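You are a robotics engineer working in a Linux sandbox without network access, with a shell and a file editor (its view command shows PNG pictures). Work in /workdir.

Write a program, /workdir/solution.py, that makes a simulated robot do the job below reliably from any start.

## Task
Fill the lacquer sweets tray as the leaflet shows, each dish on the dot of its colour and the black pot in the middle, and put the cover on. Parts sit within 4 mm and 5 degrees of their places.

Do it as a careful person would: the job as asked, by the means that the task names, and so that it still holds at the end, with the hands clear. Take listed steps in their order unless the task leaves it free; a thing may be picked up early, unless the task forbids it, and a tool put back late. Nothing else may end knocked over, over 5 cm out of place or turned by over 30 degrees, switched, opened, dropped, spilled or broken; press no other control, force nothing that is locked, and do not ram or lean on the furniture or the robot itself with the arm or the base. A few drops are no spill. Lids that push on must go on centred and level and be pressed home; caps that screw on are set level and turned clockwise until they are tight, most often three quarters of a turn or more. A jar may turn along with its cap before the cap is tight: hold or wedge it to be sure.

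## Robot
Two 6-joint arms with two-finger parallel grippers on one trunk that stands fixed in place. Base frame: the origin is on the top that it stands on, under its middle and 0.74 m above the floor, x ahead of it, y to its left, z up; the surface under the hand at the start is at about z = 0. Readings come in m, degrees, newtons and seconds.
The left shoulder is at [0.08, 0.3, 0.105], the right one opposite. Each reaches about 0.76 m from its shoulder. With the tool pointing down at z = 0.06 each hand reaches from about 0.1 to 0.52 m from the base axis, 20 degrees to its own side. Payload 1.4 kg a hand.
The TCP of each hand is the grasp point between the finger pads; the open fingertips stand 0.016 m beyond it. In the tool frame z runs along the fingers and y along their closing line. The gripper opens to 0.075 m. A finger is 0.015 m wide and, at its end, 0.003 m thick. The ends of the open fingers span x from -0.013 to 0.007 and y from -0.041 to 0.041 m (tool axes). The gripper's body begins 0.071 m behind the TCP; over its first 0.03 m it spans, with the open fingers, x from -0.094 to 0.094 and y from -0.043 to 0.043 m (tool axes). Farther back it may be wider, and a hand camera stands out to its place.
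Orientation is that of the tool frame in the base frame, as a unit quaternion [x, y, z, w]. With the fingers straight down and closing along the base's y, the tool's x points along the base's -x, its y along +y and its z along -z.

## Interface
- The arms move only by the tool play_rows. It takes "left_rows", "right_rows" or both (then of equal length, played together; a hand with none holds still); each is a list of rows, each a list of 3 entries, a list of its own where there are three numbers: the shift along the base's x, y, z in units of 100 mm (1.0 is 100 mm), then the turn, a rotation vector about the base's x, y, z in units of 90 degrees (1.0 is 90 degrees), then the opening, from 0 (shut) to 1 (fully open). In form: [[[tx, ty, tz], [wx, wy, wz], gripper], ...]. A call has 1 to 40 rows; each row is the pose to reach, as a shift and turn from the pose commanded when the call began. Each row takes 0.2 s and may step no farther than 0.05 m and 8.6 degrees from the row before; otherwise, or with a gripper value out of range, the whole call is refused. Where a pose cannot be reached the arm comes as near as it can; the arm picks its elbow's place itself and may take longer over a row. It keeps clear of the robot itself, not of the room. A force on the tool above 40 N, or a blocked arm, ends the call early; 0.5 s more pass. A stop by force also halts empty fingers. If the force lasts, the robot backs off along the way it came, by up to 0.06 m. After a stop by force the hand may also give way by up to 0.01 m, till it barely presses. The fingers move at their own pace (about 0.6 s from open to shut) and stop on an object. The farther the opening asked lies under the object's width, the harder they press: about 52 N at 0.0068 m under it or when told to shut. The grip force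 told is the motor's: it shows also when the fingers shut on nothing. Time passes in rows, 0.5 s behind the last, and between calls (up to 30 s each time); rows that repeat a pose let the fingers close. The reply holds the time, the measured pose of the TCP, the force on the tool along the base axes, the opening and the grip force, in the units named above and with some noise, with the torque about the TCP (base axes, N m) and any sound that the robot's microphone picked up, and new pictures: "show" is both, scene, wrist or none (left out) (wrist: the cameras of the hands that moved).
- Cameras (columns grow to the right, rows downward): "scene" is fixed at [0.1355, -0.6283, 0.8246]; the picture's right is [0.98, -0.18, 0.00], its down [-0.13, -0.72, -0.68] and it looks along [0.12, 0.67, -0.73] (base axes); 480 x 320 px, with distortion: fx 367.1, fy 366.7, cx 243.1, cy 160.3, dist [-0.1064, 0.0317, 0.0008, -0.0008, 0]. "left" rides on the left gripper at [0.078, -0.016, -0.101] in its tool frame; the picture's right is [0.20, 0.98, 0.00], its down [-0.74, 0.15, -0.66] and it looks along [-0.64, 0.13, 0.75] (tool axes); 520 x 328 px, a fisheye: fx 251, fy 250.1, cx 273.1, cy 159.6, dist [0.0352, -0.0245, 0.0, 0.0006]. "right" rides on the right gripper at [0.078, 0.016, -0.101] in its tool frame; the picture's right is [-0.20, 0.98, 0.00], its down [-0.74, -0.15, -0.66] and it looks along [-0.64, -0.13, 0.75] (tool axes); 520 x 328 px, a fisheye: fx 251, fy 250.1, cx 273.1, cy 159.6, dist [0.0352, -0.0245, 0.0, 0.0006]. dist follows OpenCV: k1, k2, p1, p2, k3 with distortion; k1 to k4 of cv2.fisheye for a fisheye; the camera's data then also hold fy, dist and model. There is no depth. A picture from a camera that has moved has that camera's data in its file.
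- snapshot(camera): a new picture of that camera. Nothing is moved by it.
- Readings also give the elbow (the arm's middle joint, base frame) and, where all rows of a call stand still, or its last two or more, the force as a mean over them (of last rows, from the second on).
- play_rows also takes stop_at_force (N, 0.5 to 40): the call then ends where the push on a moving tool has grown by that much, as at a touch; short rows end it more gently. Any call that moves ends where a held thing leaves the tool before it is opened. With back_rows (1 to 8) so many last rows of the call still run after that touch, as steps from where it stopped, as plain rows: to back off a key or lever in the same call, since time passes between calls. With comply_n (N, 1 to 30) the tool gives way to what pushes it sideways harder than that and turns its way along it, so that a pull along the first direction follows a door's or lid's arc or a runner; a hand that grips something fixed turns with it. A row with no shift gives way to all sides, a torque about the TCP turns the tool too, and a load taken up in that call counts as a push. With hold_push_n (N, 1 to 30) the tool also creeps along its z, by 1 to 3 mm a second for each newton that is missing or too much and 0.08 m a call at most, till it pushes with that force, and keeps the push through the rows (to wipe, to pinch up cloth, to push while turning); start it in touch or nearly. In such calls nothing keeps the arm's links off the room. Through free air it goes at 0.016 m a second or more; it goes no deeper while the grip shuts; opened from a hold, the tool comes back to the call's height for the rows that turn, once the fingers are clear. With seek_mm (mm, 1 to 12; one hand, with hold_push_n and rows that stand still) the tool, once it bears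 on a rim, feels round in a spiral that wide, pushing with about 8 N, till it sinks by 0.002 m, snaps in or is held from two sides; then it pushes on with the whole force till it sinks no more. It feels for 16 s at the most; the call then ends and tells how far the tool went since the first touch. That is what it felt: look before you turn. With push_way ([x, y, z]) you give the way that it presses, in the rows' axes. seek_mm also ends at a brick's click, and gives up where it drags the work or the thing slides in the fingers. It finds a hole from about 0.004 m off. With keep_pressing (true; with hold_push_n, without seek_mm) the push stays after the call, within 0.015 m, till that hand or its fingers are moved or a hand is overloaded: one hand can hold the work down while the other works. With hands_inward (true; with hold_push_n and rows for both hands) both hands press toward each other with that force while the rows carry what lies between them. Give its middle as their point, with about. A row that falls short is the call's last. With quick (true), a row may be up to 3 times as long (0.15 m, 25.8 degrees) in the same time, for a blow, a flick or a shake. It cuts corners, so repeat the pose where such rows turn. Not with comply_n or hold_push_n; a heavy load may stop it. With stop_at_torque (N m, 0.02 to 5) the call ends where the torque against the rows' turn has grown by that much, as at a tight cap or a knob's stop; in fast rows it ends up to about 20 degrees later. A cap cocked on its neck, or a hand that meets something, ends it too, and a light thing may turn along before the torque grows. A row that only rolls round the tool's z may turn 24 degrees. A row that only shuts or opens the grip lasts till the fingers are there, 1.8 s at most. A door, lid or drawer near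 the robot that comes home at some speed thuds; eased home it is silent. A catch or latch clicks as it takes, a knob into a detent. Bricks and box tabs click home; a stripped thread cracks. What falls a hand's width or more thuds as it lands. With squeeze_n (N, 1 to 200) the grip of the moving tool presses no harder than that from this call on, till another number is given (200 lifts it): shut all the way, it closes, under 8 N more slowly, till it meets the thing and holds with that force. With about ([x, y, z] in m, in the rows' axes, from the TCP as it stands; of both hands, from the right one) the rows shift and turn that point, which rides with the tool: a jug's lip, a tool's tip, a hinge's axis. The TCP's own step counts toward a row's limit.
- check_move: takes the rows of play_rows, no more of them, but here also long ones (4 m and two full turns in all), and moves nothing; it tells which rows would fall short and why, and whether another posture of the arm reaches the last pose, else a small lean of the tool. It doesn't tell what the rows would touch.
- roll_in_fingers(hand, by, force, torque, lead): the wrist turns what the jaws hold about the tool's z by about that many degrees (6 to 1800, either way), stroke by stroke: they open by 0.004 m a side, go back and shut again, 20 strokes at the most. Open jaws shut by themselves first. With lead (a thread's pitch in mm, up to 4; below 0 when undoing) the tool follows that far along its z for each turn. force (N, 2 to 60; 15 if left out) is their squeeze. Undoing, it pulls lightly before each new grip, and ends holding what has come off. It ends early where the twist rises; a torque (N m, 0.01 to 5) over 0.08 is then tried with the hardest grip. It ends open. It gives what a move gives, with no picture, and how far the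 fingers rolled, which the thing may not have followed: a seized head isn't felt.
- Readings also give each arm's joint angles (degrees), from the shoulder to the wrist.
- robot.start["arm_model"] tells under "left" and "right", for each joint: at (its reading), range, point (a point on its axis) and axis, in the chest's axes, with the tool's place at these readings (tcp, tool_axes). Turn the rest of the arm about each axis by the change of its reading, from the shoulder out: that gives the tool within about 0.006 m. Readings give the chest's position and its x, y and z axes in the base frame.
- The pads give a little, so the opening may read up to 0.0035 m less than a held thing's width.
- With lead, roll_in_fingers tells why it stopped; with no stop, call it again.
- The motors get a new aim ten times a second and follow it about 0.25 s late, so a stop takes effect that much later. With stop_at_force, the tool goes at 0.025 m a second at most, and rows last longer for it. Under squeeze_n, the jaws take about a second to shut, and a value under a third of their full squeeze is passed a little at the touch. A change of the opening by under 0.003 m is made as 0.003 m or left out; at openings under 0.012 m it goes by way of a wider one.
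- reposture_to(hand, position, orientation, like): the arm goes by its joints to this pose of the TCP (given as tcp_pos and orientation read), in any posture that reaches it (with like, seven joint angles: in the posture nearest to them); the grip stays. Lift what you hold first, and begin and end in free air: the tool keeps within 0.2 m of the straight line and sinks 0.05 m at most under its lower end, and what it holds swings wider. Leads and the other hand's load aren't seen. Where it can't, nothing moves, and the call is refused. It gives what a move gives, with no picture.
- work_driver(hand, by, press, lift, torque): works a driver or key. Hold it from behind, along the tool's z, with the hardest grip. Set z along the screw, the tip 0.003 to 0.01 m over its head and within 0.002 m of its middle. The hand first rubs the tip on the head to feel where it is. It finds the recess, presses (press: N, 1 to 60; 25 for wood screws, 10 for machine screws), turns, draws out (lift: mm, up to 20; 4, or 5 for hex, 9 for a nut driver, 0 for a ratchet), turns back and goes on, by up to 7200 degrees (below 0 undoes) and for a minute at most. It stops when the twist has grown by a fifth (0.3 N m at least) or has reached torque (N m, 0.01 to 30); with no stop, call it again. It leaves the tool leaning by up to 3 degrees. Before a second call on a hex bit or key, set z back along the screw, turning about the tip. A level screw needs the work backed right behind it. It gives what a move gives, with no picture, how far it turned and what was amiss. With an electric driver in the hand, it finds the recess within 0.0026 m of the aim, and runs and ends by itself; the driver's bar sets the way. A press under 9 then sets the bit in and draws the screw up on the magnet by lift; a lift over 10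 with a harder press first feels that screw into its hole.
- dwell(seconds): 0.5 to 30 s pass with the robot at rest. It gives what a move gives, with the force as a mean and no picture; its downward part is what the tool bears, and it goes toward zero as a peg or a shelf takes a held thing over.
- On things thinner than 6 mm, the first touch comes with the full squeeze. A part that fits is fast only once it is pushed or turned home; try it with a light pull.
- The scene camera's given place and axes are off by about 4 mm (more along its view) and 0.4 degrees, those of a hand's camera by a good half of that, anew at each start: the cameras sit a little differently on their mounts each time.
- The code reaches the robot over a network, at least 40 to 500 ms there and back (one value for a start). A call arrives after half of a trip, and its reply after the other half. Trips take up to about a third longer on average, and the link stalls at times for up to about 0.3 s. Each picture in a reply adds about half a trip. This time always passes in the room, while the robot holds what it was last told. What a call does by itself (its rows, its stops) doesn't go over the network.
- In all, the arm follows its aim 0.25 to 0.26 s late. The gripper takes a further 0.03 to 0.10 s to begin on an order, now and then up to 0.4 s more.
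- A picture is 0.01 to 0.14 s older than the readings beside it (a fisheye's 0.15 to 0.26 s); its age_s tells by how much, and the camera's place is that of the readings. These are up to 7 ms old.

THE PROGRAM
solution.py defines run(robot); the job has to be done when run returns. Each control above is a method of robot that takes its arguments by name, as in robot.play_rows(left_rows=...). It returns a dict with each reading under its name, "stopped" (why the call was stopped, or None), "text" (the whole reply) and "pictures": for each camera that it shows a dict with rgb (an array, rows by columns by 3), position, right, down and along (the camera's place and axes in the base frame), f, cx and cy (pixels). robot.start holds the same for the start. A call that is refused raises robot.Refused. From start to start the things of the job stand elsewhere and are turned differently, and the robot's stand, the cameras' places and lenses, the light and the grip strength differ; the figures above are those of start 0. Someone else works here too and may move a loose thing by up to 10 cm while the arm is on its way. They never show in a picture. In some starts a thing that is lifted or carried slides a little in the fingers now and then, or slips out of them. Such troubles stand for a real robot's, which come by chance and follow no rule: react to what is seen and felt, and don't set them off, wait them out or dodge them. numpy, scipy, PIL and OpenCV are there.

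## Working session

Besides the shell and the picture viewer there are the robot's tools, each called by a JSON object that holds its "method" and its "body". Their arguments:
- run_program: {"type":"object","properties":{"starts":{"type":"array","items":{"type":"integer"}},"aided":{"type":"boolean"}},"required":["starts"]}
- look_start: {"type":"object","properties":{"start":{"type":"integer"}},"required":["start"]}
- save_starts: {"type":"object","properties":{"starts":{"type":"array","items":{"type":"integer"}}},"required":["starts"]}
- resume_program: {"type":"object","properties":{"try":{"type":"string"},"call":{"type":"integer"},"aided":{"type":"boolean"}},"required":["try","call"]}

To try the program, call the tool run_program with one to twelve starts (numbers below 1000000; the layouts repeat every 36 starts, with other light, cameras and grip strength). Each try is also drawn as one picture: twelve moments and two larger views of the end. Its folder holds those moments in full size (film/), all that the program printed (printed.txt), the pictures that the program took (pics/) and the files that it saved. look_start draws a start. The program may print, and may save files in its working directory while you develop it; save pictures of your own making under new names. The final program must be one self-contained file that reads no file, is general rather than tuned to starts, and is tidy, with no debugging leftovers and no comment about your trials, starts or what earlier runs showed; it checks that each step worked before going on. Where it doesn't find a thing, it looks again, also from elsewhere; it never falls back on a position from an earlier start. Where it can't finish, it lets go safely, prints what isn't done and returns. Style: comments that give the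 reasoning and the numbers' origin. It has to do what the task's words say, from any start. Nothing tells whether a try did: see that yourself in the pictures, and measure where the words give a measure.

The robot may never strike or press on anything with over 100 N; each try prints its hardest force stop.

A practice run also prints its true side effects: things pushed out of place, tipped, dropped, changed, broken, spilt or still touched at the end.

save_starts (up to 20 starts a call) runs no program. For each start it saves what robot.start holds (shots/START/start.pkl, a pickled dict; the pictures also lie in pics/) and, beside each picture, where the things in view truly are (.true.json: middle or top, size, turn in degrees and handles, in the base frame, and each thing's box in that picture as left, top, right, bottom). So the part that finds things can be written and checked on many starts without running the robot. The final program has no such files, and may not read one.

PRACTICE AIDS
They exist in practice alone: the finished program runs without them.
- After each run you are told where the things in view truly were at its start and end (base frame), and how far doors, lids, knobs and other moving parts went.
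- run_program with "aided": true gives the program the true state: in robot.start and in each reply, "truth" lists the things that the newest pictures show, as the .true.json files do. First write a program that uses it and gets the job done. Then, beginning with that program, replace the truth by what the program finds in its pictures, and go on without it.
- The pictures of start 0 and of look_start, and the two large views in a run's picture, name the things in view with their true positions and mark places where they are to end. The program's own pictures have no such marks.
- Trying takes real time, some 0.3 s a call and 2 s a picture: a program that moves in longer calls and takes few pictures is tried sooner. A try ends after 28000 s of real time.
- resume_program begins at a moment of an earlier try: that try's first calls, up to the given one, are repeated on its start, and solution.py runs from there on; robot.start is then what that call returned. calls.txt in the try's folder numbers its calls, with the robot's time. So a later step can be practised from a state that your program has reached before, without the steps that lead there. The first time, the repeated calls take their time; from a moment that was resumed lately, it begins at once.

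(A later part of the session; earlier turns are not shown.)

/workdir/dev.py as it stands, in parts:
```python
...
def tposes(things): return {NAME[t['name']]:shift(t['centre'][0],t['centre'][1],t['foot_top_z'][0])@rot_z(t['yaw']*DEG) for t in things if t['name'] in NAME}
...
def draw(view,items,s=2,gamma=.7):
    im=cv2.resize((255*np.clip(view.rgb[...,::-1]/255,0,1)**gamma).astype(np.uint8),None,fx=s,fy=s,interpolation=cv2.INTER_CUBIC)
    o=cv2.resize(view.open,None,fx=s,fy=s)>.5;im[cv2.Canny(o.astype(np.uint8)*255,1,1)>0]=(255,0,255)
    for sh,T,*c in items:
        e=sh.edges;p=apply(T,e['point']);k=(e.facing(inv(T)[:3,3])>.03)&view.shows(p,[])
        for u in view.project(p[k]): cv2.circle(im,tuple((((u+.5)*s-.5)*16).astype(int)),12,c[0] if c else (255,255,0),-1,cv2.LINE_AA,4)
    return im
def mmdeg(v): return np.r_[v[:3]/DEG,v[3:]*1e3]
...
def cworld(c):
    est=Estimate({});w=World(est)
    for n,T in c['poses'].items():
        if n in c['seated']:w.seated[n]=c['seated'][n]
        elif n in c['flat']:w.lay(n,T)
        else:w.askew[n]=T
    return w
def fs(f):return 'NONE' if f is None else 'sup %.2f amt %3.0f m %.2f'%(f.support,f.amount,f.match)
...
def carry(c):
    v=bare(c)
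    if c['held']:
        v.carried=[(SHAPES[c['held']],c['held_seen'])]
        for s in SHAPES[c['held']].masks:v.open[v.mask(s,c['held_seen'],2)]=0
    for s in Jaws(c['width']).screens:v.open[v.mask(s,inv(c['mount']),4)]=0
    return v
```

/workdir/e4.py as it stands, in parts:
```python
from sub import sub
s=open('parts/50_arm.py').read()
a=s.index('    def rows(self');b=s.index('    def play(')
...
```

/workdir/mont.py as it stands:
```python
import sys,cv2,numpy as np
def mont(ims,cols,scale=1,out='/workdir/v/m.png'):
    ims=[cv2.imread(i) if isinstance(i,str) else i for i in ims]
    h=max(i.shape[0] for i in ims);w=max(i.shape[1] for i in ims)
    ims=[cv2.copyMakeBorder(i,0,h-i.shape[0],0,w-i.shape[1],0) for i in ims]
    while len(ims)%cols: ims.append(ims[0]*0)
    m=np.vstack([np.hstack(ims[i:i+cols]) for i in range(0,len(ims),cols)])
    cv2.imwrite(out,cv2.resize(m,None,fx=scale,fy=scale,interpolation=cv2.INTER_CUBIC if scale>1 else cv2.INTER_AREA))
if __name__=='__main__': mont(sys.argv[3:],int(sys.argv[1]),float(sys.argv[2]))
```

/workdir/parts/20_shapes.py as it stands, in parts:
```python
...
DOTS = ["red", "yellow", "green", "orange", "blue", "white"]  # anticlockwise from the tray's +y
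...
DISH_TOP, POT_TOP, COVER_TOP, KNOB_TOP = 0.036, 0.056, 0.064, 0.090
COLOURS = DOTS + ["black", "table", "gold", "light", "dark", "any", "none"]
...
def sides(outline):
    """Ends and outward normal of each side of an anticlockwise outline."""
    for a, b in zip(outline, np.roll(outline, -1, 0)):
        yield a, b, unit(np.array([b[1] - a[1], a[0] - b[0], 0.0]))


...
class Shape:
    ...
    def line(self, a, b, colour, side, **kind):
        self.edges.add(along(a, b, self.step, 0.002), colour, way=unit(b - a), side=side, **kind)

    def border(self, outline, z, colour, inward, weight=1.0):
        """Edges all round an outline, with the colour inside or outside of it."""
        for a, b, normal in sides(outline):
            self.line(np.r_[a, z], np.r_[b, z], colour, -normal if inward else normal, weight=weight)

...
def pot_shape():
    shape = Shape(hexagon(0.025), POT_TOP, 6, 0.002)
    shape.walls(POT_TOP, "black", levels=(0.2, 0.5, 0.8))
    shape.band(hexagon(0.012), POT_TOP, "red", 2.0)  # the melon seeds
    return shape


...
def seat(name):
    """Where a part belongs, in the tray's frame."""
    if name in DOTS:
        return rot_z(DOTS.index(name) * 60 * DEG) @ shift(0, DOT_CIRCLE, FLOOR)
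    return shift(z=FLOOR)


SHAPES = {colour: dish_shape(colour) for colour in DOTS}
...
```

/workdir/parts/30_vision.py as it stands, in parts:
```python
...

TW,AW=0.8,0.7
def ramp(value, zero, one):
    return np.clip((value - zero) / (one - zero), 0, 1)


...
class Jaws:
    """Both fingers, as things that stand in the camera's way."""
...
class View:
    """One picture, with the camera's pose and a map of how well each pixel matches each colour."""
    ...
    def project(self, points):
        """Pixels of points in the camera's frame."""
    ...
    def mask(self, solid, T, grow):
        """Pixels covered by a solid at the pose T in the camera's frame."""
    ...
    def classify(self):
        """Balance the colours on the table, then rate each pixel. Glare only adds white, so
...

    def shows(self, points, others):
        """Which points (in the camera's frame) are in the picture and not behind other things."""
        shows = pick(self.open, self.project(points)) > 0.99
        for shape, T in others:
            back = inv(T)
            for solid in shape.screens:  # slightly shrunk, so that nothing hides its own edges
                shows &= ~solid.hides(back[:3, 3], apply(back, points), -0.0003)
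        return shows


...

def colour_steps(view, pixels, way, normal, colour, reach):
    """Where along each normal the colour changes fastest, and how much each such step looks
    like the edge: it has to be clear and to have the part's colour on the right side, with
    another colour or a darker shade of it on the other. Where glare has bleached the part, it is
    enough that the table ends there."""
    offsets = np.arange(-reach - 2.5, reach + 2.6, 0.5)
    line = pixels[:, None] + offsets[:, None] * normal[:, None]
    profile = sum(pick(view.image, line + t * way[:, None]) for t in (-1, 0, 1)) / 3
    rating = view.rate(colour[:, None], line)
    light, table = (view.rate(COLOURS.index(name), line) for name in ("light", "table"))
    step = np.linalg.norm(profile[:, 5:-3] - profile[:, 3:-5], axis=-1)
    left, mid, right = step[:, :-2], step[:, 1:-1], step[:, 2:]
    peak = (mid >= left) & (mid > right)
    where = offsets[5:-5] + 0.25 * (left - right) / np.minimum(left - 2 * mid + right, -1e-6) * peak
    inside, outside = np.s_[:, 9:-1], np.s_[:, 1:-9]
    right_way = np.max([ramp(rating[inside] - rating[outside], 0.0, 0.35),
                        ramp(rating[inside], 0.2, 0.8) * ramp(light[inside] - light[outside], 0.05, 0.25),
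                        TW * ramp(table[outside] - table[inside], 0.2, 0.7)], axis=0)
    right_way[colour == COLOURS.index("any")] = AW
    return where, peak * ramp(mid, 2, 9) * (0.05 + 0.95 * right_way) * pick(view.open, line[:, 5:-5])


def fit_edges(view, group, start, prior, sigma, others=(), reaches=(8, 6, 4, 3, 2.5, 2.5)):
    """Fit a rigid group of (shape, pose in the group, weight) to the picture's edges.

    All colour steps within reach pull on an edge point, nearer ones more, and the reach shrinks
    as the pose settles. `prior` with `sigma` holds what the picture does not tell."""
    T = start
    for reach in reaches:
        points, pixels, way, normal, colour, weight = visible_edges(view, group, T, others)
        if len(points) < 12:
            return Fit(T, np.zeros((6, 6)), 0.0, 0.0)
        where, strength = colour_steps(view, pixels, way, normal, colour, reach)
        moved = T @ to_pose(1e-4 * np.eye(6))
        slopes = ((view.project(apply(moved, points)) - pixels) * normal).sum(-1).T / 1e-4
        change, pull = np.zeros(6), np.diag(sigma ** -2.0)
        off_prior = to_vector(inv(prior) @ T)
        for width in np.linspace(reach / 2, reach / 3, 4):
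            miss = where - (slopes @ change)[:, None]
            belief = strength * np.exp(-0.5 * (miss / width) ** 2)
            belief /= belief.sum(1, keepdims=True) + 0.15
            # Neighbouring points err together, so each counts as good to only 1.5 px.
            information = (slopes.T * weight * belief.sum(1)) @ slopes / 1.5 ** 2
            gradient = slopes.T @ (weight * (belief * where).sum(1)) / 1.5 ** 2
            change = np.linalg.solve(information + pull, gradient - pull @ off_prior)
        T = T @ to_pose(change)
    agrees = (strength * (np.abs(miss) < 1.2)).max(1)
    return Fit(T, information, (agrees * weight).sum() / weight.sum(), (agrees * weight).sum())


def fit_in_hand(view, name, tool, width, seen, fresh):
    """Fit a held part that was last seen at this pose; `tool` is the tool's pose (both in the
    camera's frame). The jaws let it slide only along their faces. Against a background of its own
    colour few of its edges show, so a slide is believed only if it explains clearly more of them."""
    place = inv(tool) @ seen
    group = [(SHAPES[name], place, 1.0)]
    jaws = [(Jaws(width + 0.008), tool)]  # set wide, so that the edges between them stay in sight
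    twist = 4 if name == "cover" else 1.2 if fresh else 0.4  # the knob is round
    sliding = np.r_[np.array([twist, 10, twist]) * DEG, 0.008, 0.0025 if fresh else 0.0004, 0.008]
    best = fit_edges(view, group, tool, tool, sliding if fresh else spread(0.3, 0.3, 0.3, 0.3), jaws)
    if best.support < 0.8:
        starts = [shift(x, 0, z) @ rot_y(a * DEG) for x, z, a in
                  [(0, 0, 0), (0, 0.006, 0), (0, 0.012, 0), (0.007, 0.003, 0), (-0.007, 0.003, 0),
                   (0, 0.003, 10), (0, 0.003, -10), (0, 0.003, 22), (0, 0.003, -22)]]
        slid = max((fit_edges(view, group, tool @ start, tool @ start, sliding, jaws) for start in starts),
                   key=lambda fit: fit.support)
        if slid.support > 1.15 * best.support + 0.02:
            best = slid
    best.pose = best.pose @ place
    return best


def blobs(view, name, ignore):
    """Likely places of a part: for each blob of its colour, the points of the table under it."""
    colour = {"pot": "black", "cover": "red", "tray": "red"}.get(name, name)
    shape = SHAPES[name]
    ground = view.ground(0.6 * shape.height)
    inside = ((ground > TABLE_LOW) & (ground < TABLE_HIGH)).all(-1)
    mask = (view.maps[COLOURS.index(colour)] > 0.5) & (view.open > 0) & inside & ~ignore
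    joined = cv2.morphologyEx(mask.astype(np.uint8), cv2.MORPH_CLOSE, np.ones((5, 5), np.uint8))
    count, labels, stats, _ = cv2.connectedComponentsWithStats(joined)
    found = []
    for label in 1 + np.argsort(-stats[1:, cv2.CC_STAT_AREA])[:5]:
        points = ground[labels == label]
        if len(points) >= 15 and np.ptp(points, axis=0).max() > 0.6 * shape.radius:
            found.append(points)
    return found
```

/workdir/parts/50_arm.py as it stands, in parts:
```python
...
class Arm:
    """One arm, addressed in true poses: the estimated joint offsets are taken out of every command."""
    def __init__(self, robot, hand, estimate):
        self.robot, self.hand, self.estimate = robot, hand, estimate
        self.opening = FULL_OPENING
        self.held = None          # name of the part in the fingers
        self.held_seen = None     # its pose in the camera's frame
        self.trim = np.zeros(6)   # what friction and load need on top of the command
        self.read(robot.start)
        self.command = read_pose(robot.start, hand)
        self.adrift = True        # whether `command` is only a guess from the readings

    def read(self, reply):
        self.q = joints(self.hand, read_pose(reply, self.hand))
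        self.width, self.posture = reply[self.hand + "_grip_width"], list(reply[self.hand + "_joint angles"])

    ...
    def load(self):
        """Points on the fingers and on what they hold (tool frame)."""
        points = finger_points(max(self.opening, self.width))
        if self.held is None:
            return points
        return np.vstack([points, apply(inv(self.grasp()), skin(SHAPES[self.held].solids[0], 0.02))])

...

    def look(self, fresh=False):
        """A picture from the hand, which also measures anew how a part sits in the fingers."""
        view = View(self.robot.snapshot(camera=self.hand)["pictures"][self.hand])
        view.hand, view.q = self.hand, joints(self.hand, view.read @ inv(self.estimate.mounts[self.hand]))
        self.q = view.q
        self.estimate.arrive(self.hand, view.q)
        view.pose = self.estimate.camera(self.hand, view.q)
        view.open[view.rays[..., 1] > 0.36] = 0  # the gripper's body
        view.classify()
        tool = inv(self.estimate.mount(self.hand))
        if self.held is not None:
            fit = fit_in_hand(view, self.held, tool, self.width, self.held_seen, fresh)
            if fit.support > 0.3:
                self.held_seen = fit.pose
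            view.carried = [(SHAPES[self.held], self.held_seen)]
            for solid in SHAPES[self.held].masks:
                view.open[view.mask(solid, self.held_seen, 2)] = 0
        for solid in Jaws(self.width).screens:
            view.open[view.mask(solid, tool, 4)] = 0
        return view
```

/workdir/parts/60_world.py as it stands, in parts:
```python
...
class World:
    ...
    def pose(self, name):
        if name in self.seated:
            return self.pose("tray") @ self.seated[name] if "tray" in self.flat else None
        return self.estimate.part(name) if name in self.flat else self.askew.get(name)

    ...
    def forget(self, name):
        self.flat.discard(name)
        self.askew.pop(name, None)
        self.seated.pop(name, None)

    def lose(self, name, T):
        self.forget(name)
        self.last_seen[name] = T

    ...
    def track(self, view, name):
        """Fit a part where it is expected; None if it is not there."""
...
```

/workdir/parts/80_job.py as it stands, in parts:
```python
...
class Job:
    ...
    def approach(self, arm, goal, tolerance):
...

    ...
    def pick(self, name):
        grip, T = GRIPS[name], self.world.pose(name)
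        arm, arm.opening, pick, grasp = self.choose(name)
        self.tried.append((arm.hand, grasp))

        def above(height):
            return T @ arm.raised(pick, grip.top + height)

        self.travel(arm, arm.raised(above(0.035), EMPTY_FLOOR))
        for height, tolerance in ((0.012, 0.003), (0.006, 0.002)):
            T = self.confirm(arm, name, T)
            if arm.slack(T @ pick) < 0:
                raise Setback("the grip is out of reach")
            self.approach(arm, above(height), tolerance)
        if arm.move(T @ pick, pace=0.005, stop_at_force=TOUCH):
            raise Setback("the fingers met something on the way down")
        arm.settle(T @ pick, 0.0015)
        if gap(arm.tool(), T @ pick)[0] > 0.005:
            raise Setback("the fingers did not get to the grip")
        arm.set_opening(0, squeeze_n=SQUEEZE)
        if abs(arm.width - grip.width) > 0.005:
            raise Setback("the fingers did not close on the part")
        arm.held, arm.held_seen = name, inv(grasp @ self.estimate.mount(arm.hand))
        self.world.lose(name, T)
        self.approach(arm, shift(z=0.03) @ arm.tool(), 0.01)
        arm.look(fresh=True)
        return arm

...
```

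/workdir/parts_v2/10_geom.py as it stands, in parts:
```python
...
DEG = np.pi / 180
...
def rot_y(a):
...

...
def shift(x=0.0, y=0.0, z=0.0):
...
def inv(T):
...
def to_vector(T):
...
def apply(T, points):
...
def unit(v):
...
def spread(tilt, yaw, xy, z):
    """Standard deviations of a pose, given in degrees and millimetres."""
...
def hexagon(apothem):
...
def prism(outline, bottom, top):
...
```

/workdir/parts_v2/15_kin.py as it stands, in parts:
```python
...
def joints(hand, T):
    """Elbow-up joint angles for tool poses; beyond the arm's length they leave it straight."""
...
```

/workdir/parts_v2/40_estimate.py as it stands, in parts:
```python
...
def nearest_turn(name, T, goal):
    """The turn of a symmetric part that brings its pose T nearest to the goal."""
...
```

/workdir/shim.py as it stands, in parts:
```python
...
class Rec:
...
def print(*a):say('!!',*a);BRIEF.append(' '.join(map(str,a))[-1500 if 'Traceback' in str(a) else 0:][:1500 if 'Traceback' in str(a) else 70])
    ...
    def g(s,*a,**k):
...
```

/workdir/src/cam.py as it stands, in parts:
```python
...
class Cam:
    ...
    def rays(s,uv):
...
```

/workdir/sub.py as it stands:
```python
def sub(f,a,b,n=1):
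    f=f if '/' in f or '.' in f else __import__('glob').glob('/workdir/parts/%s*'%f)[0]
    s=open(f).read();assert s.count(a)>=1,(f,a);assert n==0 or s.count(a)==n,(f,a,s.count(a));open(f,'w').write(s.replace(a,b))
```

View /workdir/v/m.png

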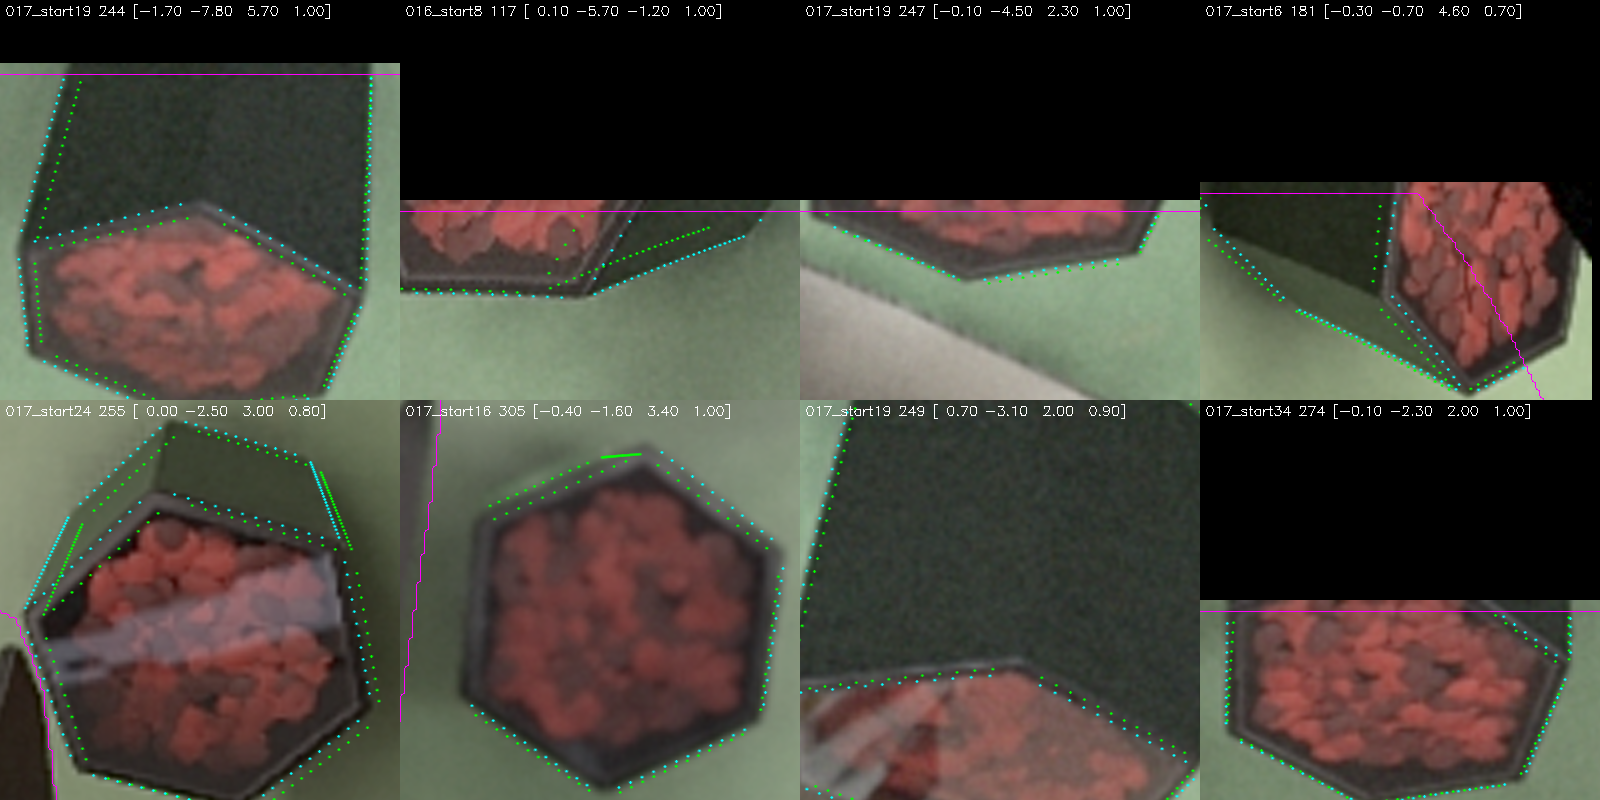

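```bash
cd /workdir; cat > e6.py <<'E'
from sub import sub
import re
sub('30','\n\nTW,AW=0.8,0.7\ndef ramp','\n\ndef ramp')
sub('30','TW * ramp','0.8 * ramp');sub('30','= AW','= 0.7')
sub('30','''    def shows(self, points, others):''','''    def texture(self):
        """The picture's fine detail, evened out so that a change of light matters little."""
        grey = np.log(self.rgb + 20).mean(-1)
        detail = cv2.GaussianBlur(grey, (0, 0), 1) - cv2.GaussianBlur(grey, (0, 0), 3)
        return detail / np.sqrt(cv2.GaussianBlur(detail ** 2, (0, 0), 6) + 1e-4)

    def still_shows(self, pattern):
        """Whether a piece of an earlier picture's texture is still in its place, to within a pixel."""
        scores = cv2.matchTemplate(np.pad(self.texture(), 12), pattern, cv2.TM_CCORR)
        return scores[11:14, 11:14].max() >= max(scores.max(), 0.25 * (pattern ** 2).sum())

    def shows(self, points, others):''')
s=open('parts/30_vision.py').read()
a=s.index('def fit_in_hand');b=s.index('def blobs')
s=s[:a]+'''def fit_in_hand(view, name, tool, width, seen, fresh):
    """Fit a held part that was last at the pose `seen`; `tool` is the tool's pose (both in the
    camera's frame). A fresh grip lies within a millimetre or two of the plan. Later the part can
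    slide down between the pads, or swing about them if it is knocked. Rims in the background
    lend false edges, so the wilder of two poses is believed only if it explains clearly more."""
    up = (inv(tool) @ seen)[:3, 2]
    pivot = tool @ rot_y(np.arctan2(up[0], up[2]))  # between the pads, upright like the part
    place = inv(pivot) @ seen
    jaws = [(Jaws(width + 0.008), tool)]  # set wide, so that the edges between them stay in sight
    twist = 4 if name == "cover" else 1.2 if fresh else 0.4  # the knob is round

    def best_of(drops, swings, swing, sideways, down):
        sigma = np.r_[np.array([twist, swing, twist]) * DEG, sideways, 0.0025 if fresh else 0.0004, down]
        starts = [pivot @ shift(z=-drop) @ rot_y(angle * DEG) for drop in drops for angle in swings]
        return max((fit_edges(view, [(SHAPES[name], place, 1.0)], start, start, sigma, jaws) for start in starts),
                   key=lambda fit: fit.support)

    best = best_of([0], [0], 1.2, 0.0015, 0.0015) if fresh else best_of([0.001, 0.005, 0.009, 0.013], [0], 2.5, 0.001, 0.003)
    if best.support < (0.45 if fresh else 0.8):
        knocked = best_of([-0.004, 0.004], [-22, -10, 0, 10, 22], 10, 0.005, 0.005)
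        if knocked.support > 1.2 * best.support + 0.03:
            best = knocked
    best.pose = best.pose @ place
    return best


'''+s[b:]
open('parts/30_vision.py','w').write(s)
s=open('parts/50_arm.py').read()
a=s.index('    def look(self')
s=s[:a]+'''    def look(self):
        """A picture from the hand. A held part shows in it unchanged unless it has moved in the
        fingers; then, and for a fresh grip, it is measured anew."""
        view = View(self.robot.snapshot(camera=self.hand)["pictures"][self.hand])
        view.hand, view.q = self.hand, joints(self.hand, view.read @ inv(self.estimate.mounts[self.hand]))
        self.q = view.q
        self.estimate.arrive(self.hand, view.q)
        view.pose = self.estimate.camera(self.hand, view.q)
        view.open[view.rays[..., 1] > 0.36] = 0  # the gripper's body
        view.classify()
        tool, fresh = inv(self.estimate.mount(self.hand)), self.held_pattern is None
        moved = self.held is not None and (fresh or not view.still_shows(self.held_pattern))
        if moved:
            fit = fit_in_hand(view, self.held, tool, self.width, self.held_seen, fresh)
            if fit.support > 0.3:
                self.held_seen = fit.pose
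        for solid in Jaws(self.width).screens:
            view.open[view.mask(solid, tool, 4)] = 0
        if self.held is not None:
            shape = SHAPES[self.held]
            covered = np.any([view.mask(solid, self.held_seen, 2) for solid in shape.masks], axis=0)
            if moved:
                top = view.mask(prism(0.95 * shape.outline, shape.height - 0.001, shape.height), self.held_seen, 0)
                self.held_pattern = view.texture() * view.open * covered * top
            view.carried = [(shape, self.held_seen)]
            view.open[covered] = 0
        return view


'''
open('parts/50_arm.py','w').write(s)
sub('50',"        self.trim = np.zeros(6)   # what","        self.held_pattern = None  # the texture of its top when that pose was measured\n        self.trim = np.zeros(6)   # what")
sub('80','''        arm.held, arm.held_seen = name, inv(grasp @ self.estimate.mount(arm.hand))
        self.world.lose(name, T)
        self.approach(arm, shift(z=0.03) @ arm.tool(), 0.01)
        arm.look(fresh=True)
''','''        arm.held, arm.held_seen, arm.held_pattern = name, inv(grasp @ self.estimate.mount(arm.hand)), None
        self.world.lose(name, T)
        arm.look()
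        self.approach(arm, shift(z=0.03) @ arm.tool(), 0.01)
''')
E
python3 e6.py; cat > t39.py <<'E'
# replay the held looks through Arm.look
exec(open('dev.py').read())
B=pickle.load(open('bench.pkl','rb'));prev=None
class Rb:
    def snapshot(s,camera):return {'pictures':{camera:s.c['pic']}}
class Es:
    def arrive(s,*a):pass
    def camera(s,*a):return s.c['cam']
    def mount(s,h):return s.c['mount']
f0=fit_in_hand;L=[]
def fit_in_hand(*a):
    r=f0(*a);L.append(r);return r
A=Arm.__new__(Arm);A.robot=Rb();A.estimate=Es();n=0
for d,i,c in B:
    if not c['held'] or (sys.argv[1:] and c['held'] not in sys.argv[1:]):prev=None;continue
    A.robot.c=A.estimate.c=c;A.hand=c['hand'];A.estimate.mounts={A.hand:c['mount']};A.width=c['width']
    fresh=prev is None or prev[0]!=d or prev[1]['held']!=c['held']
    if fresh:A.held=c['held'];A.held_seen=c['held_seen'];A.held_pattern=None
    S=A.held_seen;del L[:];A.look();tool=inv(c['mount']);n+=1
    if L and not fresh:print(d,i,A.held,fs(L[0]),mmdeg(to_vector(inv(tool)@A.held_seen@inv(S)@tool))[[1,3,5]],'old',mmdeg(to_vector(inv(tool)@c['held_seen']@inv(prev[1]['held_seen'])@tool))[[1,3,5]])
    prev=(d,c)
print(n)
E
python3 t39.py
```

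```text
016_start2 151 green sup 0.52 amt  86 m 0.00 [-1.28  0.53  5.63] old [-2.19  0.72  4.56]
016_start2 169 green sup 0.58 amt  96 m 0.00 [-1.14  0.34  3.02] old [-0.25  0.85  1.35]
016_start2 299 cover sup 0.80 amt 100 m 0.00 [ 0.02 -0.03 -0.06] old [ 0.01 -0.00 -0.02]
016_start21 103 orange sup 0.89 amt 141 m 0.00 [-2.04  0.20  7.68] old [-2.11  0.31  7.48]
016_start21 129 green sup 0.54 amt  88 m 0.00 [ 0.09 -0.23  3.04] old [-0.11  0.54  0.39]
016_start3 133 orange sup 0.85 amt 133 m 0.00 [-1.97  0.25  8.56] old [-1.95  0.33  8.49]
016_start3 159 green sup 0.62 amt 103 m 0.00 [-0.40  0.11  2.50] old [-0.05  0.60  1.18]
016_start3 284 cover sup 0.85 amt 111 m 0.00 [-0.05 -0.08  0.10] old [-0.02 -0.03  0.01]
017_start0 63 yellow sup 0.85 amt 141 m 0.00 [-0.40  0.02 -0.10] old [-0.17  0.01 -0.13]
017_start16 65 yellow sup 0.74 amt 122 m 0.00 [-0.71  0.05  2.63] old [-0.14  0.65  1.14]
017_start16 205 green sup 0.58 amt  95 m 0.00 [-0.60  0.26  7.57] old [-0.75  0.33  7.47]
017_start16 326 pot sup 0.40 amt  31 m 0.00 [-32.06   2.44   9.00] old [-4.90  6.67 -1.82]
017_start16 399 cover sup 0.80 amt 105 m 0.00 [ 6.69 -1.31  1.60] old [ 6.81 -1.52  1.62]
017_start17 418 pot sup 0.51 amt  47 m 0.00 [ 1.26  0.65 -7.16] old [10.99 -4.06 -8.63]
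017_start17 424 pot sup 0.52 amt  31 m 0.00 [-21.08   0.71  -9.93] old [  3.79   7.68 -13.12]
017_start17 529 cover sup 0.83 amt 103 m 0.00 [ 2.20  0.02 -0.09] old [ 1.22  0.63  0.22]
017_start19 290 cover sup 0.88 amt 109 m 0.00 [ 0.04 -0.04 -0.01] old [ 0.00 -0.02  0.02]
017_start24 51 yellow sup 0.97 amt 154 m 0.00 [-2.35  0.40  7.00] old [-2.41  0.44  6.98]
017_start24 53 yellow sup 0.98 amt 153 m 0.00 [-0.91  0.10  4.66] old [ 0.53  0.98  1.75]
017_start24 103 red sup 0.87 amt 136 m 0.00 [ 3.60 -0.25  4.73] old [ 3.75 -0.11  4.51]
017_start24 309 cover sup 0.92 amt 113 m 0.00 [-0.02  0.04  0.04] old [ 0.00 -0.01 -0.01]
017_start26 95 orange sup 0.89 amt 140 m 0.00 [-1.89  0.44 13.82] old [-1.90  0.45 13.84]
017_start26 146 white sup 0.92 amt 148 m 0.00 [-2.66  1.01  4.53] old [-2.89  0.90  4.64]
017_start35 277 cover sup 0.86 amt 109 m 0.00 [ 0.03 -0.01  0.08] old [ 0.01  0.05  0.01]
017_start5 280 cover sup 0.94 amt 124 m 0.00 [-0.03 -0.01  0.09] old [ 0.03 -0.02  0.03]
017_start6 53 yellow sup 0.97 amt 160 m 0.00 [-1.71  0.19  5.40] old [-1.63  0.20  5.18]
017_start6 104 orange sup 0.68 amt  97 m 0.00 [-2.18  1.10  0.47] old [-0.66  0.66  0.38]
017_start6 107 orange sup 0.72 amt 110 m 0.00 [-1.51  0.57  0.66] old [-3.15  0.88  0.48]
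017_start6 128 orange sup 0.72 amt 118 m 0.00 [-1.62  1.33  2.14] old [-0.58  1.33  1.19]
017_start6 199 green sup 0.60 amt 100 m 0.00 [-3.80  2.56  4.90] old [-3.03  2.44  5.65]
775
```

```bash
cd /workdir; cat > t40.py <<'E'
# seat checks
exec(open('dev.py').read())
B=pickle.load(open('bench.pkl','rb'));R={}
for d,i,c in B:
    b=c['before']
    if c['held'] or not b or not b['held'] or 'tray' not in c['poses']:continue
    n=b['held'];tp=tposes(c['truth'].values());X=inv(tp['tray']@seat(n))@tp[n]
    if np.hypot(*X[:2,3])>.02:continue
    v=carry(c);w=cworld(c);w.forget(n);place=seat(n)@nearest_turn(n,w.pose('tray')@seat(n),w.pose('tray')@seat(n)@X);w.askew[n]=w.pose('tray')@place
    T=inv(v.pose)@w.pose('tray')@place;flat=w.fit(v,n,T,T,spread(.7,3,3,.8));free=w.track(v,n)
    k='dish' if n in DOTS else n;t=c['truth'][n]
    e=mmdeg(to_vector(inv(T)@flat.pose));R.setdefault(k,[]).append([flat.support,free.support if free else 0,*e])
    if k=='pot' or flat.support<.5 or (free and free.support>1.1*flat.support) or t['tilt']>1 or np.hypot(*e[3:5])>2.5:
        print(d,i,n,'true',X[:3,3]*1e3,t['tilt'],'flat %.2f'%flat.support,e[[2,3,4]],'free',free and '%.2f'%free.support,free and mmdeg(to_vector(inv(T)@free.pose)).round(1))
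for k,r in R.items():print(k,len(r),np.percentile(r,[0,10,50,100],axis=0))
E
python3 t40.py | cut -c1-170
```

```text
016_start2 263 pot true [ 0.00  0.00  0.50] 0 flat 0.52 [ 2.36 -0.53 -0.12] free None None
016_start21 236 pot true [-1.00  0.00  0.50] 0 flat 0.46 [-0.56  0.42 -0.23] free 0.61 [-3.80 -9.30  0.30 13.50 -1.30  9.60]
016_start27 269 pot true [-0.03  1.00  0.50] 0 flat 0.67 [-1.05 -0.11  0.59] free 0.71 [-0.80  3.40 -2.70 -9.50  1.90  7.10]
016_start3 255 pot true [-1.00 -0.02  0.50] 0 flat 0.66 [-0.42 -0.47 -0.43] free 0.56 [ 6.40  2.20 -4.60  0.60  7.00  5.00]
016_start8 287 pot true [ 0.00  0.00  0.50] 0 flat 0.58 [ 0.75  0.25  3.86] free 0.78 [-0.40  6.30  0.90 -2.70  3.70  9.10]
016_start8 318 pot true [ 0.09  1.00  0.50] 0 flat 0.51 [ 0.61  1.15 -0.04] free 0.64 [ 9.60 -1.00  7.00 -2.20  9.70  6.80]
017_start1 250 pot true [ 0.00  0.00  0.50] 0 flat 0.36 [ 3.74  1.01 -0.26] free 0.63 [-4.10  9.30  3.00 -7.90 -7.10  7.00]
017_start16 340 pot true [ 2.73 -2.35 -1.50] 42 flat 0.32 [-1.24  1.36  1.34] free None None
017_start16 387 pot true [ 0.00  0.00  0.50] 0 flat 0.61 [-1.43  1.19 -0.80] free 0.61 [-3.30  6.30 -5.40 -7.20 -2.10  5.50]
017_start17 512 pot true [ 0.00  0.00  0.50] 0 flat 0.61 [-0.09  0.32 -0.15] free 0.65 [ 8.40  0.00  2.10 -4.80 11.00  8.50]
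017_start19 274 pot true [ 0.91 -0.41  0.50] 0 flat 0.73 [-0.20 -0.49  0.19] free 0.70 [-0.30  3.00 -0.60 -2.90  1.10 -0.70]
017_start24 289 pot true [ 1.00  0.00  0.50] 0 flat 0.55 [-0.20  0.88 -0.48] free 0.63 [-5.40  0.50 -1.60 -2.40 -7.30  4.40]
017_start26 231 pot true [ 0.00  0.00  0.50] 0 flat 0.59 [-0.79 -0.79 -0.16] free 0.59 [ 0.00  0.20 -1.30 -1.30  0.20  0.90]
017_start34 299 pot true [ 0.97  0.24  0.50] 0 flat 0.69 [-0.32 -0.63  0.30] free 0.67 [-1.80 -2.30  2.50  4.70  0.00  3.20]
017_start35 175 green true [ 1.25 -0.03  0.50] 0 flat 0.55 [-0.40  0.24  0.93] free 0.63 [ 6.10  3.30 -0.70 -2.00  4.50  0.90]
017_start35 259 pot true [ 0.00  1.00  0.50] 0 flat 0.72 [ 1.43  0.24  0.22] free 0.69 [-0.30 -0.70  4.40  2.50 -2.00  1.90]
017_start5 258 pot true [ 0.00  0.00  0.50] 0 flat 0.62 [-0.63  0.33  0.55] free 0.71 [  4.90   7.90   1.70 -12.60   1.90   9.60]
017_start6 334 pot true [-1.05  0.95  0.50] 0 flat 0.53 [-2.25  1.61  1.88] free 0.54 [ 5.10  8.00 -1.80 -4.00  7.10  2.90]
dish 102 [[ 0.55  0.61 -0.53 -0.78 -0.70 -2.08 -1.04 -1.67]
 [ 0.82  0.82 -0.29 -0.50 -0.42 -0.72 -0.42 -1.16]
 [ 0.93  0.93 -0.01 -0.07  0.04  0.08  0.35 -0.67]
 [ 1.00  1.00  0.45  0.63  0.67  1.35  1.57  0.43]]
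pot 17 [[ 0.32  0.00 -0.24 -0.54 -2.25 -0.79 -0.80 -0.16]
 [ 0.42  0.33 -0.22 -0.30 -1.31 -0.57 -0.45 -0.10]
 [ 0.59  0.63  0.03  0.00 -0.32  0.32 -0.04  0.28]
 [ 0.73  0.78  0.35  0.49  3.74  1.61  3.86  0.70]]
cover 14 [[ 0.79  0.78 -0.40 -0.32 -0.65 -0.84 -1.12 -2.21]
 [ 0.85  0.85 -0.31 -0.26 -0.54 -0.57 -0.92 -1.23]
 [ 0.91  0.90 -0.07 -0.02 -0.05  0.16 -0.12  0.17]
 [ 0.97  0.97  0.38  0.33  0.32  1.44  1.49  2.46]]
```

```bash
cd /workdir; cat > t41.py <<'E'
exec(open('dev.py').read())
B=pickle.load(open('bench.pkl','rb'));ims=[]
for d,i,c in B:
    if (d[4:],i) not in [('start21',236),('start8',287),('start8',318),('start1',250),('start16',340),('start5',258),('start6',334),('start27',269)] or c['before']['held']!='pot':continue
    v=carry(c);w=cworld(c);n='pot';w.forget(n);w.askew[n]=w.pose('tray')@seat(n);T=inv(v.pose)@w.pose(n);free=w.track(v,n)
    im=draw(v,[(SHAPES[n],T,(0,255,0))]+([(SHAPES[n],free.pose,(255,255,0))] if free else []),4)
    u=(v.project(apply(T,np.array([[0,0,.05]])))[0]*4).astype(int).clip(0,[2079,1311])
    im=cv2.copyMakeBorder(im,200,200,200,200,0)[u[1]:u[1]+400,u[0]:u[0]+400].copy();cv2.putText(im,'%s %d'%(d,i),(5,15),0,.45,(255,255,255));ims.append(im)
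mont(ims,4)
E
python3 t41.py
```

```text
(no output)
```

View /workdir/v/m.png

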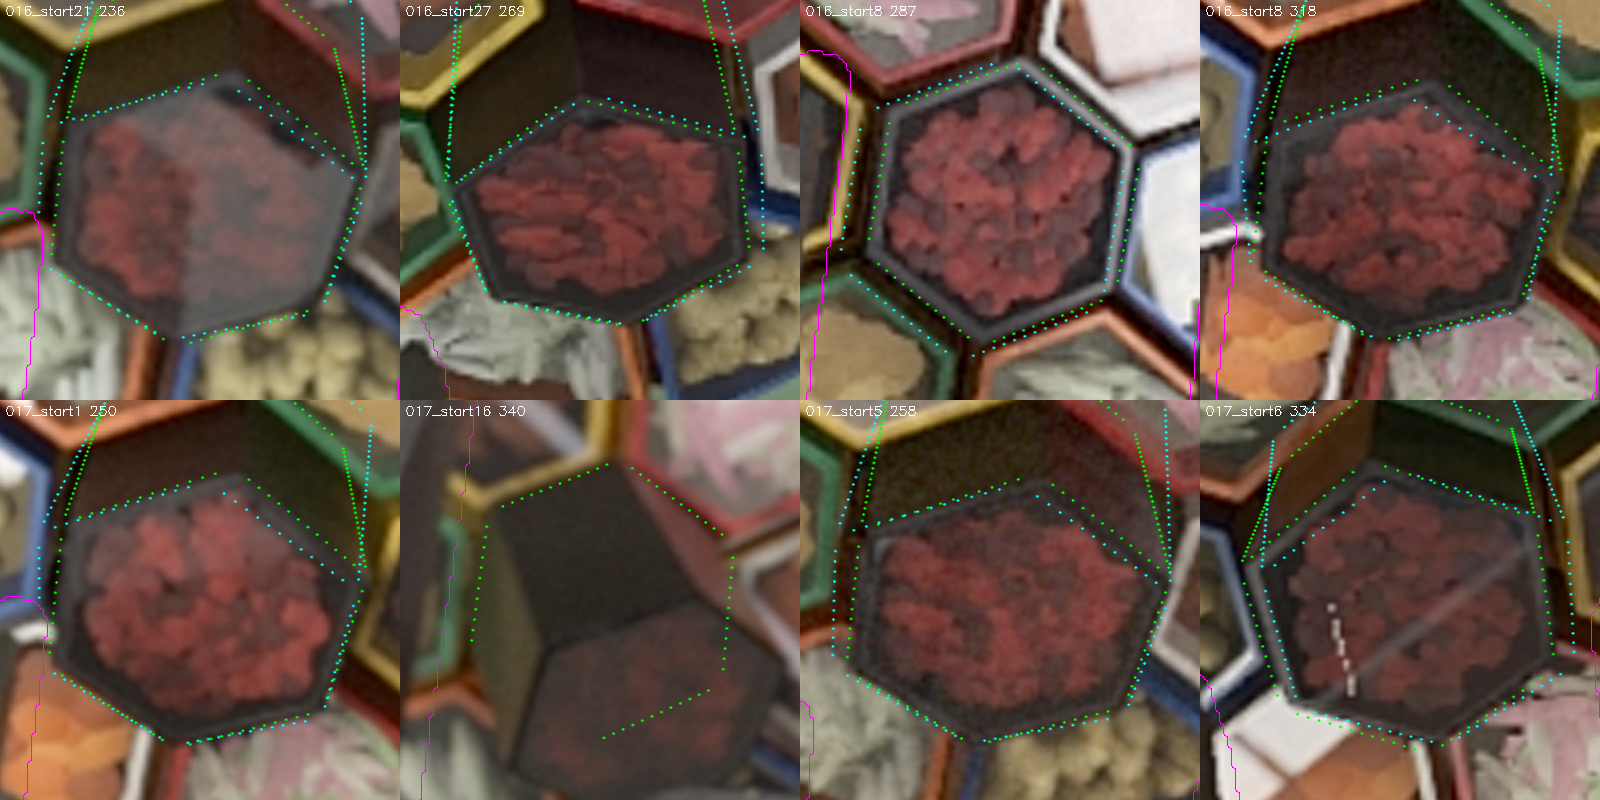

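```bash
cd /workdir; cat > t42.py <<'E'
exec(open('dev.py').read())
import inspect
B=pickle.load(open('bench.pkl','rb'));V=[]
for d,i,c in B:
    b=c['before']
    if c['held'] or not b or b['held']!='pot' or 'tray' not in c['poses']:continue
    n='pot';tp=tposes(c['truth'].values());X=inv(tp['tray']@seat(n))@tp[n]
    if np.hypot(*X[:2,3])>.02:continue
    v=carry(c);w=cworld(c);w.forget(n);w.askew[n]=w.pose('tray')@seat(n);V.append((v,w,c['truth'][n]['tilt']))
del B
src=open('parts/30_vision.py').read();src=src[src.index('def colour_steps'):src.index('def fit_edges')]
def mk(inner=None,iw=.4,crease=0,ic='any'):
    s=pot_shape()
    if inner:s.border(hexagon(.025-inner),POT_TOP,ic,False,iw)
    if crease:
        F=list(sides(s.outline))
        for k,(a,b,n) in enumerate(F):s.line(np.r_[a,0],np.r_[a,POT_TOP],'any',unit(np.r_[b-a,0]),front=n,back=-F[k-1][2],weight=crease)
    return s
for dk in (0,.6,1):
  exec(src.replace('    return where','    k=colour==COLOURS.index("dark");right_way[k]=np.maximum(right_way[k],%g)\n    return where'%dk))
  for tag,sh in dict(plain=mk(),inner=mk(.002,.5),innerL=mk(.002,.5,ic='light'),crease=mk(crease=.7)).items():
    SHAPES['pot']=sh;R=[]
    for v,w,tilt in V:
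        T=inv(v.pose)@w.pose('pot');flat=w.fit(v,'pot',T,T,spread(.7,3,3,.8));free=w.track(v,'pot')
        R.append([tilt,flat.support,free.support/flat.support if free else 0,flat.match,np.linalg.norm((inv(T)@flat.pose)[:2,3])*1e3])
    R=np.array(R);g=R[R[:,0]<1]
    print(dk,tag,'flat',np.percentile(g[:,1],[0,50]),'ratio',np.sort(g[:,2])[-4:],'match',g[:,3].min().round(2),'off',g[:,4].max().round(1),'bad',R[R[:,0]>1][0,1:4])
E
python3 t42.py
```

```text
0 plain flat [ 0.36  0.59] ratio [ 1.23  1.31  1.36  1.77] match 0.15 off 3.9 bad [ 0.32  0.00  0.01]
0 inner flat [ 0.33  0.55] ratio [ 1.17  1.17  1.36  1.69] match 0.15 off 2.2 bad [ 0.27  0.00  0.00]
0 innerL flat [ 0.31  0.47] ratio [ 1.20  1.21  1.30  1.66] match 0.15 off 2.2 bad [ 0.25  0.00  0.00]
0 crease flat [ 0.31  0.57] ratio [ 1.27  1.40  1.50  1.70] match 0.15 off 3.9 bad [ 0.32  0.00  0.01]
0.6 plain flat [ 0.61  0.73] ratio [ 1.04  1.04  1.05  1.14] match 0.14 off 2.0 bad [ 0.48  0.00  0.00]
0.6 inner flat [ 0.52  0.63] ratio [ 1.02  1.03  1.03  1.08] match 0.15 off 1.9 bad [ 0.36  0.00  0.00]
0.6 innerL flat [ 0.46  0.56] ratio [ 1.04  1.04  1.05  1.10] match 0.14 off 1.2 bad [ 0.37  0.00  0.00]
0.6 crease flat [ 0.53  0.67] ratio [ 1.07  1.09  1.09  1.13] match 0.14 off 2.0 bad [ 0.48  0.00  0.00]
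1 plain flat [ 0.70  0.82] ratio [ 1.03  1.04  1.05  1.10] match 0.14 off 1.2 bad [ 0.58  0.00  0.00]
1 inner flat [ 0.57  0.70] ratio [ 1.02  1.03  1.05  1.06] match 0.15 off 1.3 bad [ 0.41  0.00  0.00]
1 innerL flat [ 0.51  0.62] ratio [ 1.05  1.06  1.06  1.08] match 0.14 off 1.3 bad [ 0.44  0.00  0.00]
1 crease flat [ 0.62  0.76] ratio [ 1.05  1.05  1.06  1.08] match 0.14 off 1.3 bad [ 0.58  0.00  0.00]
```

```bash
cd /workdir; cat > var.py <<'E'
src=open('parts/30_vision.py').read();src=src[src.index('def colour_steps'):src.index('def fit_edges')]
def variant(dk,dark=True,tw=.8):
    s=src.replace('0.8 * ramp(table','%g * ramp(table'%tw).replace('    right_way[colour == COLOURS.index("any")] = 0.7\n','')
    if not dark:s=s.replace('    rating = view.rate','    colour=np.where(colour==COLOURS.index("dark"),COLOURS.index("any"),colour)\n    rating = view.rate')
    s=s.replace('    return where','    k=(colour==COLOURS.index("dark"))|(colour==COLOURS.index("any"));right_way[k]=np.maximum(right_way[k],%g)\n    return where'%dk)
    exec(s,globals())
VAR=[(.6,True,.8),(.75,True,.8),(.5,False,1),(.65,False,1),(.6,False,.8),(1,False,1)]
E
(echo "__name__='x'"; echo "exec(open('t38.py').read());exec(open('var.py').read())"; echo "for a in VAR:variant(*a);ev(mk(),str(a))") > t43.py; python3 t43.py
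(echo "__name__='x'"; echo "exec(open('t35.py').read());exec(open('var.py').read())"; echo "for a in VAR:variant(*a);ev(mk(),1.5,str(a))") > t44.py; python3 t44.py
sed -e 's/^for dk in (0,.6,1):/exec(open("var.py").read())\nfor dk in VAR:/; s/^  exec(src.replace.*/  variant(*dk)/; s/dict(plain=mk(),.*items/dict(plain=mk()).items/' t42.py > t45.py; python3 t45.py
```

```text
42
(0.6, True, 0.8) mean [ 0.05 -0.02 -0.01 -0.97 -0.09  1.05  0.91] sd [ 0.47  0.97  0.71  1.79  0.70  1.44] max [ 1.93  2.29  2.06  7.80  2.37  5.71]
(0.75, True, 0.8) mean [ 0.06  0.10 -0.19 -1.00 -0.09  0.99  0.91] sd [ 0.50  1.08  1.17  1.81  0.71  1.55] max [ 1.88  2.67  4.36  7.78  2.54  5.70]
(0.5, False, 1) mean [ 0.02 -0.07 -0.00 -0.98 -0.09  0.53  0.77] sd [ 0.45  0.90  0.86  2.32  0.91  2.24] max [  1.62   2.35   3.47  10.67   4.12   5.70]
(0.65, False, 1) mean [ 0.03  0.17 -0.16 -1.00 -0.10  0.50  0.81] sd [ 0.49  1.14  1.02  2.54  0.89  2.17] max [  1.65   2.54   3.89  12.15   4.04   5.83]
(0.6, False, 0.8) mean [ 0.06  0.22 -0.18 -1.15 -0.10  0.55  0.68] sd [ 0.52  1.18  1.26  2.98  0.86  2.25] max [  1.65   2.60   4.94  15.05   3.83   7.81]
(1, False, 1) mean [ 0.10  0.33 -0.15 -1.06 -0.03  0.85  0.94] sd [ 0.57  1.23  1.47  2.01  0.70  1.84] max [ 1.96  2.85  5.61  8.29  2.72  7.30]
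64
(0.6, True, 0.8) 1.5 mean [-0.03 -0.20  0.09  0.21  0.06 -0.08  0.66] sd [ 0.74  1.43  0.53  1.86  0.84  1.19] max [ 2.84  4.94  1.60  8.57  3.05  5.31]
(0.75, True, 0.8) 1.5 mean [ 0.03 -0.23  0.08  0.34  0.10 -0.22  0.70] sd [ 0.68  1.45  0.53  1.89  0.91  1.21] max [ 1.73  5.34  1.67  8.38  3.33  5.28]
(0.5, False, 1) 1.5 mean [-0.00 -0.33  0.06  0.61  0.05 -0.47  0.46] sd [ 0.68  1.23  0.51  1.43  0.92  1.04] max [ 1.66  2.89  1.44  3.48  3.12  3.28]
(0.65, False, 1) 1.5 mean [ 0.00 -0.33  0.06  0.62  0.04 -0.48  0.56] sd [ 0.70  1.25  0.55  1.44  0.91  1.04] max [ 1.70  2.92  1.55  3.52  2.93  3.18]
(0.6, False, 0.8) 1.5 mean [-0.04 -0.30  0.07  0.60  0.02 -0.47  0.51] sd [ 0.79  1.22  0.55  1.49  0.90  1.09] max [ 2.70  2.91  1.56  3.66  2.93  3.16]
(1, False, 1) 1.5 mean [-0.00 -0.31  0.07  0.65  0.04 -0.51  0.79] sd [ 0.72  1.31  0.61  1.48  0.91  1.05] max [ 1.77  2.96  1.88  3.55  2.99  3.20]
(0.6, True, 0.8) plain flat [ 0.61  0.72] ratio [ 1.04  1.05  1.06  1.14] match 0.14 off 2.0 bad [ 0.48  0.00  0.00]
(0.75, True, 0.8) plain flat [ 0.66  0.77] ratio [ 1.03  1.04  1.05  1.09] match 0.14 off 2.0 bad [ 0.52  0.00  0.00]
(0.5, False, 1) plain flat [ 0.38  0.46] ratio [ 1.04  1.05  1.05  1.15] match 0.14 off 1.2 bad [ 0.36  0.00  0.00]
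(0.65, False, 1) plain flat [ 0.49  0.58] ratio [ 1.02  1.04  1.04  1.04] match 0.14 off 1.2 bad [ 0.41  0.00  0.00]
(0.6, False, 0.8) plain flat [ 0.45  0.53] ratio [ 1.04  1.04  1.05  1.06] match 0.14 off 1.2 bad [ 0.37  0.00  0.00]
(1, False, 1) plain flat [ 0.73  0.86] ratio [ 1.03  1.04  1.05  1.05] match 0.14 off 1.2 bad [ 0.58  0.00  0.00]
```

```bash
cd /workdir; cat > var.py <<'E'
src=open('parts/30_vision.py').read();src=src[src.index('def colour_steps'):src.index('def fit_edges')]
def variant(dk,tw=.8,lo=.1,hi=.3):
    s=src.replace('0.8 * ramp(table','%g * ramp(table'%tw).replace('    right_way[colour == COLOURS.index("any")] = 0.7\n','')
    s=s.replace('    rating = view.rate','    colour=np.where(colour==COLOURS.index("dark"),COLOURS.index("any"),colour)\n    rating = view.rate')
    s=s.replace('    return where','    k=(colour==COLOURS.index("any"));right_way[k]=np.maximum(%g,ramp(table[outside],.3,.8)*ramp(light[outside]-light[inside],%g,%g))[k]\n    return where'%(dk,lo,hi))
    exec(s,globals())
VAR=[(.5,),(.65,),(.75,),(.65,.8,.05,.2),(.65,.8,.2,.5)]
E
python3 t43.py;python3 t44.py;python3 t45.py
```

```text
42
(0.5,) mean [ 0.01 -0.12 -0.03 -1.03 -0.10  1.10  0.89] sd [ 0.47  0.85  0.61  1.73  0.69  1.40] max [ 1.84  2.01  1.95  7.79  2.36  5.70]
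(0.65,) mean [ 0.04 -0.02 -0.08 -0.94 -0.10  1.01  0.90] sd [ 0.49  0.98  0.81  1.78  0.71  1.39] max [ 1.85  2.40  2.75  7.78  2.51  5.70]
(0.75,) mean [ 0.05  0.02 -0.18 -0.95 -0.12  0.96  0.91] sd [ 0.49  1.02  1.01  1.85  0.68  1.44] max [ 1.83  2.52  4.25  7.79  2.55  5.70]
(0.65, 0.8, 0.05, 0.2) mean [ 0.05  0.00 -0.05 -0.96 -0.09  1.01  0.91] sd [ 0.49  0.99  0.77  1.77  0.71  1.44] max [ 1.87  2.39  2.09  7.78  2.55  5.70]
(0.65, 0.8, 0.2, 0.5) mean [ 0.07  0.03 -0.13 -0.98 -0.09  1.03  0.88] sd [ 0.50  1.02  0.93  1.74  0.73  1.44] max [ 1.84  2.34  4.20  7.78  2.61  5.70]
64
(0.5,) 1.5 mean [ 0.04 -0.36  0.06  0.60  0.05 -0.41  0.47] sd [ 0.64  1.21  0.49  1.37  0.93  0.97] max [ 1.66  2.89  1.41  3.49  3.22  3.21]
(0.65,) 1.5 mean [ 0.03 -0.33  0.05  0.61  0.04 -0.44  0.56] sd [ 0.68  1.25  0.56  1.45  0.93  1.01] max [ 1.69  2.92  1.56  3.53  2.95  3.18]
(0.75,) 1.5 mean [ 0.02 -0.34  0.05  0.64  0.03 -0.47  0.63] sd [ 0.70  1.27  0.59  1.49  0.92  1.03] max [ 1.72  2.95  1.65  3.69  2.98  3.21]
(0.65, 0.8, 0.05, 0.2) 1.5 mean [ 0.03 -0.34  0.06  0.64  0.04 -0.47  0.57] sd [ 0.68  1.26  0.57  1.48  0.93  1.02] max [ 1.70  2.92  1.77  3.56  2.95  3.18]
(0.65, 0.8, 0.2, 0.5) 1.5 mean [ 0.08 -0.38  0.04  0.66  0.05 -0.45  0.56] sd [ 0.69  1.24  0.52  1.37  0.91  0.95] max [ 1.71  2.93  1.57  3.53  2.95  3.18]
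(0.5,) plain flat [ 0.39  0.45] ratio [ 1.04  1.04  1.05  1.09] match 0.14 off 1.2 bad [ 0.35  0.00  0.00]
(0.65,) plain flat [ 0.49  0.57] ratio [ 1.04  1.04  1.04  1.04] match 0.14 off 1.2 bad [ 0.40  0.00  0.00]
(0.75,) plain flat [ 0.55  0.65] ratio [ 1.03  1.03  1.04  1.05] match 0.14 off 1.2 bad [ 0.45  0.00  0.00]
(0.65, 0.8, 0.05, 0.2) plain flat [ 0.49  0.57] ratio [ 1.04  1.04  1.04  1.05] match 0.14 off 1.2 bad [ 0.42  0.00  0.00]
(0.65, 0.8, 0.2, 0.5) plain flat [ 0.49  0.57] ratio [ 1.04  1.04  1.04  1.04] match 0.14 off 1.2 bad [ 0.40  0.00  0.00]
```

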